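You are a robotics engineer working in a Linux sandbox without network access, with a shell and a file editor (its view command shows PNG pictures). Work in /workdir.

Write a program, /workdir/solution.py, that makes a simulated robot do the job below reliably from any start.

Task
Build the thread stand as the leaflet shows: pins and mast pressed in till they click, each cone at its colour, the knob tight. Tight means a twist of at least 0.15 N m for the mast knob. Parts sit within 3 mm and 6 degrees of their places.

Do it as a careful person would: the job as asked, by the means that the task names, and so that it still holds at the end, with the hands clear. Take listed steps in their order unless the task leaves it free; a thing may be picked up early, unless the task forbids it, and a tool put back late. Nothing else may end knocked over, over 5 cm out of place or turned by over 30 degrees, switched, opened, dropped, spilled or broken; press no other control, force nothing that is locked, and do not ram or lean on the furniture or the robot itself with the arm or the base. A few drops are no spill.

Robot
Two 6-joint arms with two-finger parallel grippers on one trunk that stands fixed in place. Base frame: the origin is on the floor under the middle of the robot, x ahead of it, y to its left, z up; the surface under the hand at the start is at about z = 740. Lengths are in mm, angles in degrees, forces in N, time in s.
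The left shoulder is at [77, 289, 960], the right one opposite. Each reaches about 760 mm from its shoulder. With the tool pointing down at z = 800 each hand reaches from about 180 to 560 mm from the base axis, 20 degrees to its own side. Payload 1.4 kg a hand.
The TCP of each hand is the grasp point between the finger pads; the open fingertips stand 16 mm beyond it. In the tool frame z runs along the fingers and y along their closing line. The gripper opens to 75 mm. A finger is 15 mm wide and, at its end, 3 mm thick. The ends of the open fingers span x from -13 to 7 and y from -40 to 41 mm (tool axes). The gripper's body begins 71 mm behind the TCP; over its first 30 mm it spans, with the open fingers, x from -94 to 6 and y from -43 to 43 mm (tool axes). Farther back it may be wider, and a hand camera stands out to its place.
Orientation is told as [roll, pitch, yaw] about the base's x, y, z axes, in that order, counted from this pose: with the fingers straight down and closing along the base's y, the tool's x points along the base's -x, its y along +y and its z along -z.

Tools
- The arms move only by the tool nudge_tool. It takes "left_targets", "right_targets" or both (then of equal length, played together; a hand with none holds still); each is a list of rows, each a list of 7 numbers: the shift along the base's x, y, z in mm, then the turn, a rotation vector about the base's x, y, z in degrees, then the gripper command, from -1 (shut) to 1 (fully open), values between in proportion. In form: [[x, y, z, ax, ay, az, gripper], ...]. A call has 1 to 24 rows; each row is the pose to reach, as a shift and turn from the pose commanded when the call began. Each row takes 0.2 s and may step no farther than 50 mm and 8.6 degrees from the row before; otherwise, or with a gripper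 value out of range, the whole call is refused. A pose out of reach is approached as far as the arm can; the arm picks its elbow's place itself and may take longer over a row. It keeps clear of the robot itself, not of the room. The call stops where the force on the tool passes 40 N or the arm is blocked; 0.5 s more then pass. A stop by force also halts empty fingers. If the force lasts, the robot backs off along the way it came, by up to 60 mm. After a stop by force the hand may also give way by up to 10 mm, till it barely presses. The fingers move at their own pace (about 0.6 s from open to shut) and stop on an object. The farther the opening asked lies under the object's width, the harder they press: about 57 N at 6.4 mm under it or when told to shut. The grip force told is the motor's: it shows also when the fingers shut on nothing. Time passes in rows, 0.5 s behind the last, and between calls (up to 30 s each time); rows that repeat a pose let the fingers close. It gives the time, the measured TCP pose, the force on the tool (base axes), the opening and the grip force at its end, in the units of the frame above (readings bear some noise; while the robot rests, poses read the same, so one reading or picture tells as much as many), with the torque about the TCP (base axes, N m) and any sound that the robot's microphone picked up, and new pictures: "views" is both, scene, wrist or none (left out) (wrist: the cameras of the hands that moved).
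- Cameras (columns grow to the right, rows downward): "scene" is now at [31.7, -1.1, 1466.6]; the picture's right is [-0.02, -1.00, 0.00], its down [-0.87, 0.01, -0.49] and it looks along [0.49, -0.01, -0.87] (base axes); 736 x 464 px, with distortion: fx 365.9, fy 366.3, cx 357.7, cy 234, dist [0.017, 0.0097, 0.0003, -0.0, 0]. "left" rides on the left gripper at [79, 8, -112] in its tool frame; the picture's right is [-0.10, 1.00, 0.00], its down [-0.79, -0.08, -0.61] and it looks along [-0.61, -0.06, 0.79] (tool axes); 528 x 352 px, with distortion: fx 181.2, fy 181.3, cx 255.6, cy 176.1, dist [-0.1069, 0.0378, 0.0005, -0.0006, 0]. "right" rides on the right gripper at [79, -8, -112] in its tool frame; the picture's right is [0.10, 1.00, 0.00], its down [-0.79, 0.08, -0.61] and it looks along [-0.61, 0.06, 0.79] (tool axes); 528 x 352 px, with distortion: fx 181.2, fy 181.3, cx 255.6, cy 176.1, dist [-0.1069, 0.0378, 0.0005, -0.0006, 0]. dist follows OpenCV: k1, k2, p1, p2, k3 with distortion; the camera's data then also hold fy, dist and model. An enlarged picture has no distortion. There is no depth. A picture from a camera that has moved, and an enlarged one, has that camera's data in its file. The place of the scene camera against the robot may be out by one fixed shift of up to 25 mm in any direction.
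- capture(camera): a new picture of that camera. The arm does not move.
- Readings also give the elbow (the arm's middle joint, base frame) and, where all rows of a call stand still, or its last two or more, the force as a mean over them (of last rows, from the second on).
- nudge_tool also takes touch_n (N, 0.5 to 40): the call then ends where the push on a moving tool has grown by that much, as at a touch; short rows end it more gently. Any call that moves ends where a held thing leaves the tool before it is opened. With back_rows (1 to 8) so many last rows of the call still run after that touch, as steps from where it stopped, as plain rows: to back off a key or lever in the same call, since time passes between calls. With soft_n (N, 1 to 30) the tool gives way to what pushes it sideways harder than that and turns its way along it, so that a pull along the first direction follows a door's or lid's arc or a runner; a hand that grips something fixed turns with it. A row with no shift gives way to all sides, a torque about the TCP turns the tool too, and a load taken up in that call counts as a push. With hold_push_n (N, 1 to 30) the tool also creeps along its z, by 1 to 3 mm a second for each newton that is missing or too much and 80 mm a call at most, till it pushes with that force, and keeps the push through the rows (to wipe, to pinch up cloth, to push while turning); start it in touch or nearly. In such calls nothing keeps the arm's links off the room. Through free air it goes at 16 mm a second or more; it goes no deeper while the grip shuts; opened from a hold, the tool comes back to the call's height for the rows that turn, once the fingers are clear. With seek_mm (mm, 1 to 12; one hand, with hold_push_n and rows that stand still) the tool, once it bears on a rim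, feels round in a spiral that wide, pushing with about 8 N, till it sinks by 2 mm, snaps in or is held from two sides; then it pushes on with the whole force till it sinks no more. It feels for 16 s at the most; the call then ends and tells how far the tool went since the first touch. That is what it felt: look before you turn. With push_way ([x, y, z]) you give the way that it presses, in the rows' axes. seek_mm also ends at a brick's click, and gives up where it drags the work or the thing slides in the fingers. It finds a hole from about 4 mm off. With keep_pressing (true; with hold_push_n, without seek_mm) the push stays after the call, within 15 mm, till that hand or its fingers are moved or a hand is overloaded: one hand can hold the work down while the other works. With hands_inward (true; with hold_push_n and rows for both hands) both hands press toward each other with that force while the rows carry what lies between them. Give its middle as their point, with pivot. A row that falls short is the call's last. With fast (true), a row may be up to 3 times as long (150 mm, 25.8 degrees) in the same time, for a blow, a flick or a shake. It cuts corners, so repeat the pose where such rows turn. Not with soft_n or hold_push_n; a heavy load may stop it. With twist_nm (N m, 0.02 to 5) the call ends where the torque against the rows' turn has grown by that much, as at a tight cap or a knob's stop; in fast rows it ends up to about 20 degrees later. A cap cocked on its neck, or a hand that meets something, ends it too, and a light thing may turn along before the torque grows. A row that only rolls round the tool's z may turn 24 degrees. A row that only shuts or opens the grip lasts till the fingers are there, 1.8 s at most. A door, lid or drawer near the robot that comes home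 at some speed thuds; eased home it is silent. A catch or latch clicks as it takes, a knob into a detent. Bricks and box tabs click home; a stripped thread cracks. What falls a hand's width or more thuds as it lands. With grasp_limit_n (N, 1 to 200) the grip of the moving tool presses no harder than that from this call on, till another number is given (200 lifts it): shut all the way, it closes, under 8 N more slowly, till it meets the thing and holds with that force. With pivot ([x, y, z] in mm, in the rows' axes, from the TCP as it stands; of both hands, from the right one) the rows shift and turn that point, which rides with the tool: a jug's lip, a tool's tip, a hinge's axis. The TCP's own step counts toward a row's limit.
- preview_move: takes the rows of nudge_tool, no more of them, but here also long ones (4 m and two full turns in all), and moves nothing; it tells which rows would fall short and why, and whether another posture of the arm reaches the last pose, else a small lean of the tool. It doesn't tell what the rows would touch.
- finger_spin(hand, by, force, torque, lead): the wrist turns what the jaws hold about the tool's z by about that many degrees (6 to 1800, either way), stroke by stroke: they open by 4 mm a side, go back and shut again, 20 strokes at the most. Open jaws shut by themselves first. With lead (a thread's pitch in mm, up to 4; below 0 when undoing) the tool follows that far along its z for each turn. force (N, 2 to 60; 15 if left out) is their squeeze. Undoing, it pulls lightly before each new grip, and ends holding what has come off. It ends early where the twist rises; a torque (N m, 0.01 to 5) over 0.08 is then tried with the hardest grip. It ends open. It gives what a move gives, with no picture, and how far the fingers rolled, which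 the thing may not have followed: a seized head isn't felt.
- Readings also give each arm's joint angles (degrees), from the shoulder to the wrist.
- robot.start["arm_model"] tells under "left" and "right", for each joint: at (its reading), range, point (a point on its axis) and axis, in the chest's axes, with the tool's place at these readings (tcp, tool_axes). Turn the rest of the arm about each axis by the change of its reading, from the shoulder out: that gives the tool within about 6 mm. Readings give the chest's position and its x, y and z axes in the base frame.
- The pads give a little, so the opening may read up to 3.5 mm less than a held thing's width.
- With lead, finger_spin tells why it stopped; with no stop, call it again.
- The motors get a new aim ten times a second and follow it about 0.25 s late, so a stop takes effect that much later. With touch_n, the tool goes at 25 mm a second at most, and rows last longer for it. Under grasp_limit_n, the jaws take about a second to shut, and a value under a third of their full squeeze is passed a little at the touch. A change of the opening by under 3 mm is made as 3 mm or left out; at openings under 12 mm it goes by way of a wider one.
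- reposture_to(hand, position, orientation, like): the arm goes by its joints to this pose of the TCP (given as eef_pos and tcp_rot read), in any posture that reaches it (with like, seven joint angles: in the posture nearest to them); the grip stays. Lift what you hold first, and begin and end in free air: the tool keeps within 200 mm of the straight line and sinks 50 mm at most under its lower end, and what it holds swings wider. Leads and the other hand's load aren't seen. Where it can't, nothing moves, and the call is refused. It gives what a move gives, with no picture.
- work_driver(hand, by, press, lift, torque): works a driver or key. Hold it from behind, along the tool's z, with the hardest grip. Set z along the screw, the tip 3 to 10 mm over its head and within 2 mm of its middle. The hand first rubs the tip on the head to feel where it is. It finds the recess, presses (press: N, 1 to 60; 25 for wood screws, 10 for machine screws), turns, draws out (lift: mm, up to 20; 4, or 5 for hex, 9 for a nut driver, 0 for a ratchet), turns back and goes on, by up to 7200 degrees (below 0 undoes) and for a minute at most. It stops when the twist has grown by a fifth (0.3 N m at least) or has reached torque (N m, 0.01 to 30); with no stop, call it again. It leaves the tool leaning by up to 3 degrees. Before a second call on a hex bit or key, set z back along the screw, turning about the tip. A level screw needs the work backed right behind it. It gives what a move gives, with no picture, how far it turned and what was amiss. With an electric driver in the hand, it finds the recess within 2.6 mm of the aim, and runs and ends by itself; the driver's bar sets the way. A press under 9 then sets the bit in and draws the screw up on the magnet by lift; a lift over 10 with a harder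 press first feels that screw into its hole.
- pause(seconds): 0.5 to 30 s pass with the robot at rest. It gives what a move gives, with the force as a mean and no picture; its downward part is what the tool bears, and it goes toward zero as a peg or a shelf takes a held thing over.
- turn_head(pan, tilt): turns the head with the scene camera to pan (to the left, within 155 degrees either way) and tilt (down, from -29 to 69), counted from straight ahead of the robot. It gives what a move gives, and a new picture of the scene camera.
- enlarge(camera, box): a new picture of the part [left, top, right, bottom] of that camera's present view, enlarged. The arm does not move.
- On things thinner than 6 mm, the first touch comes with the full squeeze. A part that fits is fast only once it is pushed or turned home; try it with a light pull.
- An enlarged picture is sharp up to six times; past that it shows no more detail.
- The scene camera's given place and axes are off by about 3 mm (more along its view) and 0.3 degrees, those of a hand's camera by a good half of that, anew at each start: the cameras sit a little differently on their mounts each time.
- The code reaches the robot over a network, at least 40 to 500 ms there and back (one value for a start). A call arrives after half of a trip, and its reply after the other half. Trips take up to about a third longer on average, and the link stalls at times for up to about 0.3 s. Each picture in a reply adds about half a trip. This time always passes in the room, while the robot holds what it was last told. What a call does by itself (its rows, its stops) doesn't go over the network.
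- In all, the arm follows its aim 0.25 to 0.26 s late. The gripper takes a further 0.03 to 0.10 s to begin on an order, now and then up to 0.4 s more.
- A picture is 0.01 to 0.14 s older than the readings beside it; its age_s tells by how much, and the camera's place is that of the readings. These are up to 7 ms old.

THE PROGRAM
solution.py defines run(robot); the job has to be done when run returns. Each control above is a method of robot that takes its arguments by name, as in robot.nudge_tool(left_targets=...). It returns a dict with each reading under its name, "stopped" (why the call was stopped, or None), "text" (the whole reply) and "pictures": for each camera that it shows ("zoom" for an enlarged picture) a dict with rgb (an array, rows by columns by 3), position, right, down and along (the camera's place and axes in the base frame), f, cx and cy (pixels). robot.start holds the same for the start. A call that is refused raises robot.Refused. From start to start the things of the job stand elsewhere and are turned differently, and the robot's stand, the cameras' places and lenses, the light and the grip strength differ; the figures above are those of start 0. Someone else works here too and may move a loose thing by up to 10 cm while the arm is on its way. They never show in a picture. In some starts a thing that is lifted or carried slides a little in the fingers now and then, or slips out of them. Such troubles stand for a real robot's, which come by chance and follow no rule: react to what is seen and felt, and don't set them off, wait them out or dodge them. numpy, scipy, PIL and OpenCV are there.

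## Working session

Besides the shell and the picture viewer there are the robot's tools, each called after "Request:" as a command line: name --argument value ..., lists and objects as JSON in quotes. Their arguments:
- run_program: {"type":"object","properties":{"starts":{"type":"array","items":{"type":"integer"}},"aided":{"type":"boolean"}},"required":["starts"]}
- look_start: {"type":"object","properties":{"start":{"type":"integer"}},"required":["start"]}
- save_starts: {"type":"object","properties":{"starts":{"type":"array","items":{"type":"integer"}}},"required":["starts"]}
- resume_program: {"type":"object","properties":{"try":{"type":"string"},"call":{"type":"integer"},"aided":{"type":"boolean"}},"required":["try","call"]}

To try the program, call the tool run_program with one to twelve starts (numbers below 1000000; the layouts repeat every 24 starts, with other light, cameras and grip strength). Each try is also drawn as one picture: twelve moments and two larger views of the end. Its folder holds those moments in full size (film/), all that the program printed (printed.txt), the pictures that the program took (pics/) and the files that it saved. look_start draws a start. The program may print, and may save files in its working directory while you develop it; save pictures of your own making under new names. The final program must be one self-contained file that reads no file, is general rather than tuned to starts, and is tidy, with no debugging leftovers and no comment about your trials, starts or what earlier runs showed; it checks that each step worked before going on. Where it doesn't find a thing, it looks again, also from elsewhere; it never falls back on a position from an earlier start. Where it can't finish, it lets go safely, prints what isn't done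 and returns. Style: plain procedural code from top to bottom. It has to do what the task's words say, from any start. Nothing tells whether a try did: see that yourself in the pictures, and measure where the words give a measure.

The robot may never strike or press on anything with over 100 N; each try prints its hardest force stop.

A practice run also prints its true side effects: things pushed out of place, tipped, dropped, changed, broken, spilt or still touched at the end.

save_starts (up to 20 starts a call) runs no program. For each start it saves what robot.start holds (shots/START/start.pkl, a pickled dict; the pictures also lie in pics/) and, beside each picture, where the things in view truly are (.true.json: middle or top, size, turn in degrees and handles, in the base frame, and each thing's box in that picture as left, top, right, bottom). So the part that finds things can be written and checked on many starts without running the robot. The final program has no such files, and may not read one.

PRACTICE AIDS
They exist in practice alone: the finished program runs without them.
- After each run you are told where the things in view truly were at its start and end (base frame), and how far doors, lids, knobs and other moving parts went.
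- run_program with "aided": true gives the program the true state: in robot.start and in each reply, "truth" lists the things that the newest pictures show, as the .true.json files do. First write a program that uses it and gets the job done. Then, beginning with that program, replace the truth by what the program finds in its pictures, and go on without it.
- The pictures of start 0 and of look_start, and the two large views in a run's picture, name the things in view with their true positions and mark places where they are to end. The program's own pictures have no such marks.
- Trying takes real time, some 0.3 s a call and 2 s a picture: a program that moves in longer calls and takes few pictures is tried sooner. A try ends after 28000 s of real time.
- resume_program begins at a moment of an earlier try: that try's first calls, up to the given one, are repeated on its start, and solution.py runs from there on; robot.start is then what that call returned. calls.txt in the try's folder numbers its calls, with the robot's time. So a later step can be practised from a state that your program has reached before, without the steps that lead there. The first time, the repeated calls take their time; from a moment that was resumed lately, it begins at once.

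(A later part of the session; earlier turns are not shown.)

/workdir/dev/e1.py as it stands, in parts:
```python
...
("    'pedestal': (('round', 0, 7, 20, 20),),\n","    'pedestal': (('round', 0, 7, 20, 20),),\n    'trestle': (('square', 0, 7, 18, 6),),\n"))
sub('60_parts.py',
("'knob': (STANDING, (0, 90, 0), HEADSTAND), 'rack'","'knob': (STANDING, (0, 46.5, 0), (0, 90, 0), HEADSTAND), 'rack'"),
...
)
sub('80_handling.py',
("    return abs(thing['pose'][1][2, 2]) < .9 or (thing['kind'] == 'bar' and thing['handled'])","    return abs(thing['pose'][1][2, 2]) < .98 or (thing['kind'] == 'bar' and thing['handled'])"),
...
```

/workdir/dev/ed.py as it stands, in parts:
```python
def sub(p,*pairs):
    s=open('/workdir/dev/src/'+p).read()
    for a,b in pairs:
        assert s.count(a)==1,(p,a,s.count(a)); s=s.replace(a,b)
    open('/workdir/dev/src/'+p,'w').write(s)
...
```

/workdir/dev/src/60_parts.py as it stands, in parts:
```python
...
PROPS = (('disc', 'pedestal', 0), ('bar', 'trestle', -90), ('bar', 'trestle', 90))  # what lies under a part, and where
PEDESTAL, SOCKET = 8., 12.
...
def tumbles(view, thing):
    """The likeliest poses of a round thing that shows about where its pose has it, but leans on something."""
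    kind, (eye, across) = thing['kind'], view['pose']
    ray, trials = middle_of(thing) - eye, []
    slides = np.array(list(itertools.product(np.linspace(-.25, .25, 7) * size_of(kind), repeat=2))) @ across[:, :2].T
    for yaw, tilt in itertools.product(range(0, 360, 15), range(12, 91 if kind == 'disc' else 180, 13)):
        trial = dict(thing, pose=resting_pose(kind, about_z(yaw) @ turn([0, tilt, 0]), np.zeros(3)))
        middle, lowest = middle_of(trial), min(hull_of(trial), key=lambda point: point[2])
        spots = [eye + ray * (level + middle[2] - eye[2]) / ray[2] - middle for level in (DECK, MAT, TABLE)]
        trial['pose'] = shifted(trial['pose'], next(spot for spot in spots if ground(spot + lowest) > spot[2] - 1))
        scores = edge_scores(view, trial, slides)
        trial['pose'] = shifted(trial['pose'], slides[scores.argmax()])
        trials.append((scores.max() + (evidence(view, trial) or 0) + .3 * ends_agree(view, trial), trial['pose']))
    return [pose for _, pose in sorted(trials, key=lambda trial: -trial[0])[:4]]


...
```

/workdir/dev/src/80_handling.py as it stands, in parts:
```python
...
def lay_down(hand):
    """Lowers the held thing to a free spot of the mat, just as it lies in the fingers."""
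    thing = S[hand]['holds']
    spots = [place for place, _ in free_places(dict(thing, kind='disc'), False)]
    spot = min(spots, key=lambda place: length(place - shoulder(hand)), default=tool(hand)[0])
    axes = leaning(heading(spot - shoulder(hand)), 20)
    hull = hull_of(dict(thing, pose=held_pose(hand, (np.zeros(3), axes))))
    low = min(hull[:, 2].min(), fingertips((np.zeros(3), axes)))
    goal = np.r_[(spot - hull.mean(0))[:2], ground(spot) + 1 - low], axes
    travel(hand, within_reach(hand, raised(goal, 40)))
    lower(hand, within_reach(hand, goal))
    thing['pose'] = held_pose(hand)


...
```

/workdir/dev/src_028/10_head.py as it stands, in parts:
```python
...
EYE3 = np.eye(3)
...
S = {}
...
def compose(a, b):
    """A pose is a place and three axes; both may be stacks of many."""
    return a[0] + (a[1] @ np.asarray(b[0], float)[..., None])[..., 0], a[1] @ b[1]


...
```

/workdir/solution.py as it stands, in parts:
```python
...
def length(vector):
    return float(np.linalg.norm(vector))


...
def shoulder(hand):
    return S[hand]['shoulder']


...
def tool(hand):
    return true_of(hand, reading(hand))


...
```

```bash
cd /workdir/dev; cat mock.py; cat drop1.py; cat off.py; cat p1.py; cat x0.py; cat xd.py
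```

```text
"""perfect-kinematics mock: exercises planning and motion code without pictures"""
import p1, off
from p1 import *
G=off.__dict__; YAW=[]; TW=[]
class Mock:
    Refused=Exception
    def __init__(s): s.cmd={h:reading(h) for h in HANDS}; s.r=dict(S['reading']); s.rows=0; s.calls=0; s.low=99
    def nudge_tool(s,views=None,**kw):
        h='left' if 'left_targets' in kw else 'right'; rows=np.array(kw[h+'_targets']); assert 1<=len(rows)<=24
        prev=s.cmd[h]
        for row in rows:
            p=displaced(s.cmd[h],row[:6]); d=difference(p,prev); assert length(d[:3])<=50 and length(d[3:])<=8.6,d; prev=p
            m=reach_margin(h,p)
            if m<-5 and m<s.low: s.low=m; print('    out of reach',h,p[0],m,joints_for(h,p))
        s.cmd[h]=p; R=p[1]@DOWN; s.rows+=len(rows); s.calls+=1
        s.r[h+'_eef_pos']=p[0]; s.r[h+'_tcp_rot']=np.degrees([np.arctan2(R[2,1],R[2,2]),-np.arcsin(R[2,0]),np.arctan2(R[1,0],R[0,0])])
        w=37.5*(rows[-1][6]+1); s.r[h+'_gripper_width']=w if w>0 else S['w']-1
        s.r.update(stopped=None,text='heard: snap' if S[h]['holds'] and S[h]['holds']['kind'] in STEEL and held_pose(h,p)[0][2]<759 else ''); return dict(s.r)
def nt(what,*a):
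    if what=='travel' and (a[3]<0 or V): print('    travel',*a)
    if what=='say' and a[0] in('TROUBLE','replan'): print('   ',*a)
    if what=='plan': S['w']=a[0]['width']; print('  ',tint_of(a[0]['thing']),desc(a[0]),end='\n' if V else '')
def sv(kind):
    for h in HANDS: park(h)
def hunt_(t): raise Trouble('hunt '+t['kind'])
G.update(uncovered=lambda *a:np.ones((9,9),np.float32),find_mount=lambda *a:None,note=nt,locate=lambda h,l=False:dict(located=True),measure_held=lambda h,l=False:True,sight=lambda *a:None,bar_turn=lambda:YAW.pop() if YAW else 0,knob_height=lambda:0,twist=lambda h:(TW.append(1),.5*(len(TW)>40))[1],balance=lambda v:S['grey'].update(left=1,right=1),close_up=lambda *a:None,fit_thing=lambda t,*a:(t['pose'],1),evidence=lambda *a:1,survey=sv,hunt=hunt_,JOINT_PLAY=np.zeros(6))
V='v' in sys.argv
if __name__=='__main__':
  for n in [int(a) for a in sys.argv[1:] if a!='v']:
    world(n); S.update(grey={},heard='',vacant=1.,overview=None); S['robot']=m=Mock(); print('==',n); t0=time.time()
    for t in S['parts']: t.update(score=1,view=None)
    for h in HANDS: park(h); calibrate(h)
    try:
        assemble('pin',[(None,on_base(0,y,-12)) for y in PIN_HOLES])
        assemble('disc',[(None,on_base(0,y,0)) for y in PIN_HOLES[::-1]])
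        assemble('holder',[(None,on_base(0,y,4.8)) for y in PIN_HOLES])
        assemble('cone',[(c,on_base(0,y,4.8)) for c,y in zip(S['labels'],PIN_HOLES)][::-1])
        assemble('mast',[(None,on_base(0,0,-12))]); assemble('bar',[(None,on_base(0,0,148.3))]); YAW[:]=[0,0,0,-5,-5,0,5]; TW.clear(); S['w']=25; fasten_knob()
    except Trouble as e: print('TROUBLE',e)
    print('\n  rows',m.rows,'calls',m.calls,'cpu',round(time.time()-t0))
from p1 import *
rng=np.random.default_rng(int(sys.argv[1])); N=int(sys.argv[2])
ORDER=(('pin',-12,PIN_HOLES),('disc',0,PIN_HOLES[::-1]),('holder',4.8,PIN_HOLES),('cone',4.8,PIN_HOLES[::-1]),('mast',-12,(0,)),('bar',148.3,(0,)),('knob',162,(0,)))
for kind in sys.argv[3:]:
  bad=0; t0=time.time(); cs=[]
  for it in range(N):
    n=int(rng.integers(24)); world(n)
    for k,z,ys in ORDER:
        ps=[p for p in S['parts'] if p['kind']==k]
        if k=='cone': ps.sort(key=lambda p:ys.index(PIN_HOLES[S['labels'].index(p['colour'])]))
        m=len(ps) if k!=kind else int(rng.integers(len(ps)))
        for p,y in list(zip(ps,ys))[:m]: p.update(pose=on_base(0,y,z),done=True)
        if k==kind: thing,goal=ps[m],on_base(0,ys[m],z); break
    while 1:
        rest=RESTS[kind][int(rng.integers(kind in STEEL or kind=='cone',len(RESTS[kind])))]
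        spot=on_base(rng.uniform(-250,120),rng.uniform(-400,400))[0] if rng.random()<.5 else goal[0]+np.r_[rng.normal(0,70,2),0]
        if spot[0]<225: continue
        yaw=rng.uniform(0,360); spot[2]=ground(spot); pose=resting_pose(kind,about_z(yaw)@turn(rest),spot)
        h=hull_of(dict(thing,pose=pose))
        if gaps(h[None],np.zeros(len(h)),standing_things([thing]))[0]>-.3: break
    thing['pose']=pose; o=[]
    for _ in range(4):
        m=plan(thing,goal)
        if not m: o.append('FAIL'); break
        o.append(desc(m)); thing['pose']=m['place']
        if len(o)==1: cs.append(m['cost'])
        if m['last']: break
    if not m or not m['last'] or cs[-1]>45:
        bad+=not m; print(' ',kind,'lay',n,'base',S['base'][0][:2],'rel',(spot-S['base'][0]).round(),'rest',rest,'yaw %.0f'%yaw,'gap %.0f'%gaps(h[None],np.zeros(len(h)),[t for t in standing_things([thing]) if t['kind']!='mat' and not (spot[2]==DECK and t['kind'] in('base','cleats'))])[0],*o,flush=True)
  print(kind,'failed',bad,'of',N,'median cost %.0f'%np.median(cs),'%.0fs'%(time.time()-t0),flush=True)
"""offline harness: from off import *"""
import sys,glob,pickle,os
sys.path.insert(0,'/workdir/dev')
from mont import mont
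for f in ['/workdir/dev/src/10_head.py','/workdir/dev/src/05_dev.py']+sorted(glob.glob('/workdir/dev/src/[2-9]*.py')):
    exec(compile(open(f).read(),f,'exec'))
def log(*a): print(*a)
class Fake:
    def __init__(s,start): s.start=start
def load_start(n):
    st=pickle.load(open(f'/workdir/shots/{n%24}/start.pkl','rb'))
    S.clear(); S.update(robot=Fake(st),reading=st,fixed=[],parts=[],head_error=np.zeros(6)); start_arms(); return st
def survey(n):
    load_start(n); d=pickle.load(open(f'/workdir/runs/006_start{n}/survey.pkl','rb'))
    b=[t for t in d['truth'] if t['name']=='thread guide bar'][0]['centre']; S['true_base']=(np.array([b[0]+170,b[1]-10,769.]),EYE3)
    S['head']=d['scene']; vs=[view_of(p,'scene') for p in d['tiles']+d['close']]
    whole=view_of(d['scene'],'scene')
    S['base']=spot_base(whole); fit_base([whole],(10,10,3,15,.1,.1),(7,5,4,3,2,2))
    for v in vs: v['pose']=displaced(camera_pose(v),S['head_error'])
    S['labels']=('yellow','green','red','blue')
    sh=fit_base(vs[:8],(5,5,1,8,.25,.25),(8,6,4,3,2,1.5),S['labels'])
    for v in vs+[whole]: v['pose']=displaced(camera_pose(v),S['head_error'])
    S['marks']=placed(base_edges(S['labels']),S['base'])
    S['fixed']=[dict(kind='mat',pose=on_base(-70,0,TABLE-DECK)),dict(kind='cleats',pose=on_base(-9.5,0,MAT-DECK)),dict(kind='base',pose=on_base(-9.5,0,MAT-DECK))]
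    return d,vs,whole
def from_truth(p): return compose(compose(S['base'],inverse(S['true_base'])),(np.array(p,float),EYE3))
def draw(view,*sets,box=None,k=1):
    im=np.ascontiguousarray(view['rgb'][:,:,::-1]); o=np.zeros(2)
    if box is not None:
        px=project(view,box); o=np.maximum(px.min(0)-12,0).astype(int); e=(px.max(0)+12).astype(int); im=im[o[1]:e[1],o[0]:e[0]]
        k=min(520/im.shape[0],600/im.shape[1])
    im=cv2.resize(im,None,fx=k,fy=k,interpolation=cv2.INTER_CUBIC)
    for i,e in enumerate(sets):
        for p in project(view,e[:,:3]): cv2.circle(im,tuple(np.round(np.clip((p-o+.5)*k-.5,-999,9999)).astype(int)),1,[(255,0,255),(0,255,0),(0,0,255)][i%3],-1)
    return im
def revive(v):
    v=dict(v); v['image']=cv2.GaussianBlur(v['rgb'].astype(np.float32)/255,(0,0),.6); return v
def over(n):
    load_start(n); d=pickle.load(open(f'/workdir/runs/011_start{n}/over.pkl','rb')); S.update(d['S']); S['grey']={}
    d['whole']=revive(d['whole']); d['over']=revive(d['over']); d['close']=[(t,revive(v)) for t,v in d['close']]; balance(d['over']); return d
def with_news(f,first=None):
    """restore an old survey pickle and give it the news map from the run's first survey"""
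    first=first or sorted(glob.glob(os.path.dirname(f)+'/*_survey.pkl'))[0]
    restore(f); hd=[t['handled'] for t in S['parts']]
    b,_=restore(first); vac=cv2.erode(uncovered(b,[t for t,h in zip(S['parts'],hd) if h]),np.ones((5,5))); back=cv2.GaussianBlur(b['image'],(0,0),1)
    fs=[x for x in sorted(glob.glob(os.path.dirname(f)+'/*_survey.pkl')) if os.path.basename(x)[:4]>=os.path.basename(f)[:4]]
    o,_=restore(f if f.endswith('survey.pkl') or not fs else fs[0]); v,t=restore(f)
    now=cv2.GaussianBlur(o['image'],(0,0),1); ch=np.linalg.norm(now-back,axis=2)>.015+.05*np.linalg.norm(now+back,axis=2)
    o['news']=np.where(ch,.15,-.35*vac).astype(np.float32); S.update(overview=v if f.endswith('survey.pkl') else o,vacant=vac,backdrop=back); S['overview']['news']=o['news']
    return v,t
from off import *
import json,time
def world(n):
    load_start(n); T={}
    for c in ('scene','left','right'):
        for t in json.load(open(f'/workdir/shots/{n}/pics/000_{c}.true.json'))['things']: T[(t['name'],tuple(t['centre']))]=t
    b=[t for t in T.values() if 'bar' in t['name']][0]['centre']; S['base']=(np.array([b[0]+170,b[1]-10,769.]),EYE3); S['labels']=('yellow','green','red','blue')
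    S['fixed']=[dict(kind='mat',pose=on_base(-70,0,TABLE-DECK)),dict(kind='cleats',pose=on_base(-9.5,0,MAT-DECK)),dict(kind='base',pose=on_base(-9.5,0,MAT-DECK)),
      dict(kind='chest',pose=(np.array([28,0,780.]),EYE3)),dict(kind='rack',pose=on_base(55,-280,-18)),dict(kind='block',pose=on_base(-190,-310,-18)),dict(kind='leaflet',pose=(on_base(140,0,-29)[0],turn([0,30,0])))]
    S['fixed']+=[dict(kind='shoulder', pose=(shoulder(hand) - 100 * UP, EYE3)) for hand in HANDS]
    P=[dict(kind='pin',pose=on_base(55,-212.5-45*k,-18)) for k in range(4)]+[dict(kind='mast',pose=on_base(-190,-310,-18)),dict(kind='bar',pose=on_base(-170,10,-10))]
    P+=[dict(kind='disc',pose=on_base(x,y,-10)) for x in(-195,-110) for y in(240,325)]
    for t in T.values():
        k=t['name'].split()[-1]
        if k in('cone','holder'):
            c=np.array(t['centre']); p=dict(kind=k)
            if k=='cone': p['colour']=t['name'].split()[0]
            if t['tilt']>30:
                yaw=(t['yaw']+float(os.environ.get('HY',-90)) if k=='holder' else heading(c-S['base'][0]-[60,325,0])*.5)
                p['pose']=resting_pose(k,about_z(yaw)@turn(RESTS[k][1]),np.r_[c[:2],TABLE])
            else: p['pose']=(np.r_[c[:2],t['foot_top_z'][0]],EYE3)
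            P.append(p)
    P.append(dict(kind='knob',pose=on_base(-110,-185,-18)))
    S['parts']=P
    for p in P: p.update(last_seen=None, missed_at=None, handled=False, home=False, done=False, failures=[], hunts=0, placings=0)
def desc(m):
    def one(t):
        a=joints_for(m['hand'],t)[0]; return f"t{np.degrees(np.arccos(-t[1][2,2])):.0f}m{reach_margin(m['hand'],t):.0f}"
    return f"{m['hand'][0].upper()}{m['cost']:.0f}({one(m['take'])}>{one(m['give'])}{'' if m['last'] else ' via' if m['place'][1][2,2]>.9 else ' LAY'})"
if __name__=='__main__':
  for n in map(int,sys.argv[1:]):
    world(n); t0=time.time(); print('==',n,S['base'][0])
    for kind,z,ys in (('pin',-12,PIN_HOLES),('disc',0,PIN_HOLES[::-1]),('holder',4.8,PIN_HOLES),('cone',4.8,PIN_HOLES[::-1]),('mast',-12,(0,)),('bar',148.3,(0,)),('knob',162,(0,))):
        ys=list(ys); o=[]; cnt=0
        while ys and cnt<14:
            cnt+=1; best=None
            for rank,y in enumerate(ys if kind=='cone' else ys[:1]):
                for p in sorted(S['parts'],key=lambda p:not is_upright(p)):
                    if p['kind']==kind and not p.get('done') and (kind!='cone' or p['colour']==S['labels'][PIN_HOLES.index(y)]):
                        m=plan(p,on_base(0,y,z),best['rank']-1.5*rank if best else np.inf)
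                        if m: best=dict(m,y=y,rank=m['cost']+1.5*rank)
            if not best: o.append('FAIL'); y=ys.pop(0); continue
            o.append(f"{best['y']:.0f}"+desc(best)); best['thing']['pose']=best['place']
            if best['last']: best['thing']['done']=True; ys.remove(best['y'])
        print('  ',kind,' '.join(o),f'[{time.time()-t0:.0f}s]')

DROPS = dict(disc=.25, holder=.25, cone=.6, bar=.6, knob=1.)
RNG = []
_travel = travel
def travel(hand, goal):
    t = S[hand]['holds']
    if t is not None and length(goal[0] - tool(hand)[0]) > 60 and t.get('rolls', 0) < 1 + (t['kind'] == 'knob'):
        t['rolls'] = t.get('rolls', 0) + 1
        if RNG[0].random() < DROPS.get(t['kind'], 0):
            anchor(hand); path = clear_way(hand, goal, 10); k = int(len(path) * RNG[0].uniform(0, .9))
            reads = [S[hand]['command']]; grips = []
            for i, angles in enumerate(joints_for(hand, stacked(path[:k + 3]))[0]):
                rows = rows_to(reads[-1], forward(hand, angles)); reads += rows; grips += [-1. if i < k else grip_for(opening(hand) + 9)] * len(rows)
            send(hand, reads[1:] + reads[-1:], grips + [grip_for(opening(hand) + 9)])
            log('TROUBLE TEST DROP', t['kind'], held_pose(hand)[0] - S['base'][0]); S[hand]['lost'] = True
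            raise Trouble('test drop')
    _travel(hand, goal)
def run(robot):
    RNG.append(np.random.default_rng(int(abs(robot.start['right_eef_pos'][0] * 100))))
    begin(robot)
    holes = [on_base(0, y) for y in PIN_HOLES]
    felts = [raised(hole, height_of('disc')) for hole in holes]
    cones = list(zip(S['labels'], felts))[::-1]
    bad = []
    for kind, goals in (('pin', [(None, raised(hole, -SOCKET)) for hole in holes]), ('disc', [(None, hole) for hole in holes[::-1]]),
                        ('holder', [(None, felt) for felt in felts]), ('cone', cones), ('mast', [(None, on_base(0, 0, -SOCKET))]), ('bar', [(None, bar_seat())]), ('knob', None)):
        try:
            if kind in ('mast', 'bar') and 'cone' not in bad: assemble('cone', cones)
            if kind == 'knob' and 'bar' in bad: break
            fasten_knob() if kind == 'knob' else assemble(kind, goals)
        except Trouble as e:
            log('STOPPED', e); print(kind, e); bad.append(kind)
            for h in HANDS:
                if S[h]['holds'] is not None: let_go(h)
    print('failed:', bad)
```

```bash
cd /workdir/dev; python3 - <<'E'
s=open('p1.py').read()
s=s.replace("for p in P: p.update(last_seen=None,","for p,(k,prop,y) in itertools.product(P,PROPS):\n        if p['kind']==k: S['fixed'].append(dict(kind=prop,pose=compose(p['pose'],((0,y,-PEDESTAL),EYE3))))\n    for p in P: p.update(first=None,last_seen=None,")
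open('p1.py','w').write(s)
s=open('drop1.py').read()
s=s.replace("thing['pose']=pose; o=[]","thing.update(first=thing['pose'],pose=pose,handled=True); o=[]")
open('drop1.py','w').write(s)
E
(timeout 550 python3 mock.py 0 5 10 15 > o1.txt 2>&1 &) ; timeout 550 python3 mock.py 3 8 13 22 > o2.txt 2>&1; sleep 5; cat o1.txt o2.txt
```

```text
== 3
   pin R7(t30m120>t30m94)   pin R7(t30m114>t30m127)   pin R7(t30m103>t30m163)   pin R7(t30m89>t30m168)   disc R8(t20m60>t20m131)   disc R9(t15m89>t15m105)   disc R9(t30m39>t30m139)   disc L8(t25m37>t25m61)   holder R8(t23m125>t23m68)   holder R8(t23m139>t23m102)   holder R9(t8m82>t8m73)   holder R9(t0m103>t0m55)   blue R8(t45m29>t45m108)   red R8(t30m56>t30m133)   green L8(t38m38>t38m60)   yellow L7(t30m164>t30m71)   mast R7(t23m90>t23m97)   bar R11(t25m83>t25m47)   knob R9(t23m79>t23m43)
  rows 4176 calls 552 cpu 48
== 8
   pin R7(t38m106>t38m57)   pin R7(t30m71>t30m62)   pin R7(t30m66>t30m102)   pin R7(t30m57>t30m119)   disc R9(t20m44>t20m78)   disc R9(t30m37>t30m81)   disc R10(t35m32>t35m93)   disc L8(t30m99>t30m69)   holder L8(t30m58>t30m66)   holder R8(t30m36>t30m68)   holder R8(t23m67>t23m77)   holder R25(t17m67>t8m63 LAY)   holder R13(t46m141>t52m57)   red R8(t45m32>t45m163)   green L7(t38m97>t38m51)   yellow L7(t30m150>t30m54)   blue R14(t68m8>t68m86)   mast R7(t30m76>t30m64)   bar R13(t30m37>t30m22)   knob R10(t38m63>t38m51)
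  rows 4424 calls 575 cpu 41
== 13
   pin L8(t45m44>t45m73)   pin R7(t30m170>t30m48)   pin R7(t30m168>t30m118)   pin R7(t23m129>t23m126)   disc L8(t20m58>t20m50)   disc L8(t15m62>t15m73)   disc L8(t5m81>t5m44)   disc L8(t5m49>t5m76)   holder L8(t30m54>t30m127)   holder R8(t30m65>t30m55)   holder R8(t15m69>t15m60)   holder R9(t8m150>t8m57)   blue L7(t30m157>t30m82)   red L7(t30m90>t30m126)   green L7(t23m83>t23m147)   yellow L7(t30m113>t30m148)   mast R15(t30m51>t30m44)    out of reach right [ 211.2 -262.8 1070. ] -14.068847350260583 (array([ -18.8,  -41.5,  115.4,   92.7,   46.7, -111. ]), np.float64(326.4174682710492))
   bar L10(t20m75>t20m65)   knob L9(t23m83>t23m60)
  rows 4218 calls 571 cpu 58
== 22
   pin R8(t38m155>t38m31)   pin R7(t30m122>t30m47)   pin R7(t30m120>t30m106)   pin R7(t23m82>t23m105)   disc R10(t35m42>t35m170)   disc L8(t25m70>t25m47)   disc L8(t15m112>t15m60)   disc L8(t15m40>t15m88)   holder L8(t23m54>t23m120)   holder R8(t30m94>t30m53)   holder R8(t23m50>t23m81)   holder R11(t38m148>t60m85)   blue L9(t45m76>t45m71)   red L7(t30m153>t30m57)   green L7(t30m34>t30m114)   yellow L7(t30m146>t30m136)   mast R11(t23m47>t23m23)    travel right 1120 80 -2.0636319715135016 23
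   bar L11(t35m103>t35m37)   knob R9(t38m37>t38m42)
  rows 4294 calls 553 cpu 48
```

```bash
cd /workdir/dev; sleep 20; cat o1.txt; (timeout 500 python3 drop1.py 1 25 bar > o1.txt 2>&1 &) ; timeout 500 python3 drop1.py 2 25 knob cone > o2.txt 2>&1; cat o1.txt o2.txt
```

```text
== 0
   pin R8(t38m155>t38m31)   pin R7(t30m122>t30m46)   pin R7(t30m120>t30m106)   pin R7(t23m82>t23m105)   disc R10(t35m42>t35m170)   disc L8(t25m70>t25m47)   disc L8(t20m90>t20m81)   disc L8(t15m40>t15m88)   holder L10(t30m47>t30m153)   holder R9(t30m117>t30m53)   holder R9(t23m122>t23m44)   holder R9(t15m76>t15m79)   red L7(t30m137>t30m57)   green L7(t38m56>t38m141)   yellow L7(t30m133>t30m136)   blue L9(t45m75>t45m66)   mast R11(t23m47>t23m23)    travel right 1120 80 -2.064274194867952 23
   bar L11(t35m103>t35m37)   knob R9(t38m37>t38m42)
  rows 4302 calls 551 cpu 46
== 5
   pin R8(t52m163>t52m52)   pin R7(t38m104>t38m38)   pin R7(t30m71>t30m64)   pin R7(t30m66>t30m92)   disc R10(t40m37>t40m141)   disc L9(t35m74>t35m51)   disc L8(t25m119>t25m49)   disc L8(t20m60>t20m61)   holder L8(t23m115>t23m74)   holder L9(t30m35>t30m78)   holder R8(t30m155>t30m68)   holder R10(t38m43>t38m132)   blue L9(t52m141>t52m62)   red L8(t38m167>t38m48)   green L8(t45m37>t45m130)   yellow L7(t30m154>t30m89)   mast R8(t38m25>t38m39)   bar L14(t50m118>t50m21)   knob R10(t45m53>t45m50)
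  rows 4285 calls 574 cpu 35
== 10
   pin L8(t45m40>t45m110)   pin R8(t45m162>t45m39)   pin R7(t30m112>t30m49)   pin R7(t30m101>t30m90)   disc L8(t25m94>t25m60)   disc L8(t20m92>t20m79)   disc L8(t15m66>t15m97)   disc L8(t10m55>t10m93)   holder L8(t15m99>t15m113)   holder L9(t30m31>t30m162)   holder R8(t30m75>t30m50)   holder R8(t23m93>t23m65)   blue L7(t30m135>t30m74)   red L7(t30m142>t30m109)   green L7(t23m82>t23m121)   yellow L7(t23m150>t23m126)   mast R14(t45m6>t45m17)   bar L10(t25m86>t25m43)   knob L9(t30m125>t30m55)
  rows 4149 calls 568 cpu 51
== 15
   pin R7(t30m124>t30m65)   pin R7(t30m120>t30m104)   pin R7(t30m115>t30m148)   pin R7(t23m73>t23m135)   disc R9(t25m45>t25m145)   disc R9(t15m46>t15m92)   disc L8(t25m73>t25m45)   disc L8(t20m29>t20m67)   holder R8(t30m98>t30m65)   holder R9(t23m129>t23m79)   holder R8(t8m81>t8m58)   holder R24(t15m37>t1m65 LAY)   holder R12(t46m89>t52m62)   blue R9(t45m21>t45m118)   red L8(t45m113>t45m53)   yellow L7(t30m144>t30m100)   green L19(t40m35>t40m148 LAY)   green L10(t35m36>t60m131)   mast R7(t23m67>t23m77)   bar R10(t25m100>t25m39)   knob R9(t30m45>t30m51)
  rows 4461 calls 590 cpu 78
  bar lay 12 base [490. -90.] rel [100. 250. -18.] rest (0, 0, 0) yaw 353 gap 28 FAIL
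bar failed 1 of 25 median cost 18 14s
  knob lay 2 base [540.  10.] rel [ 80.  91. -18.] rest (0, 90, 0) yaw 299 gap 23 FAIL
  knob lay 10 base [490. 110.] rel [ 68. -16. -18.] rest (0, 46.5, 0) yaw 78 gap 10 FAIL
  knob lay 6 base [ 490. -140.] rel [-20.   3.   0.] rest (0, 46.5, 0) yaw 337 gap 2 FAIL
  knob lay 19 base [540. -90.] rel [33. -5.  0.] rest (180, 0, 0) yaw 347 gap 16 FAIL
  knob lay 19 base [540. -90.] rel [101. -41. -18.] rest (180, 0, 0) yaw 318 gap 29 FAIL
  knob lay 2 base [540.  10.] rel [121. -20. -29.] rest (0, 46.5, 0) yaw 130 gap 10 FAIL
knob failed 6 of 25 median cost 11 29s
  cone lay 16 base [540. -90.] rel [ 72. -70. -18.] rest (0, 95.3, 0) yaw 281 gap 1 FAIL
  cone lay 17 base [490. -40.] rel [ 214. -168.  -29.] rest (0, 95.3, 0) yaw 224 gap 20 FAIL
cone failed 2 of 25 median cost 14 142s
```

```bash
cd /workdir/dev; python3 - <<'E'
from ed import *
sub('60_parts.py',("range(12, 91 if kind == 'disc' else 180, 13)","range(12, {'disc': 91, 'cone': 120}.get(kind, 180), 13)"))
sub('80_handling.py',("spot = min(spots, key=lambda place: length(place - shoulder(hand)), default=tool(hand)[0])","spot = min(spots, key=lambda place: abs(length((place - shoulder(hand))[:2]) - 350), default=tool(hand)[0])"))
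E
./build.sh x0.py; cp -r src src_030; wc -l ../solution.py
```

```text
2543 ../solution.py
```

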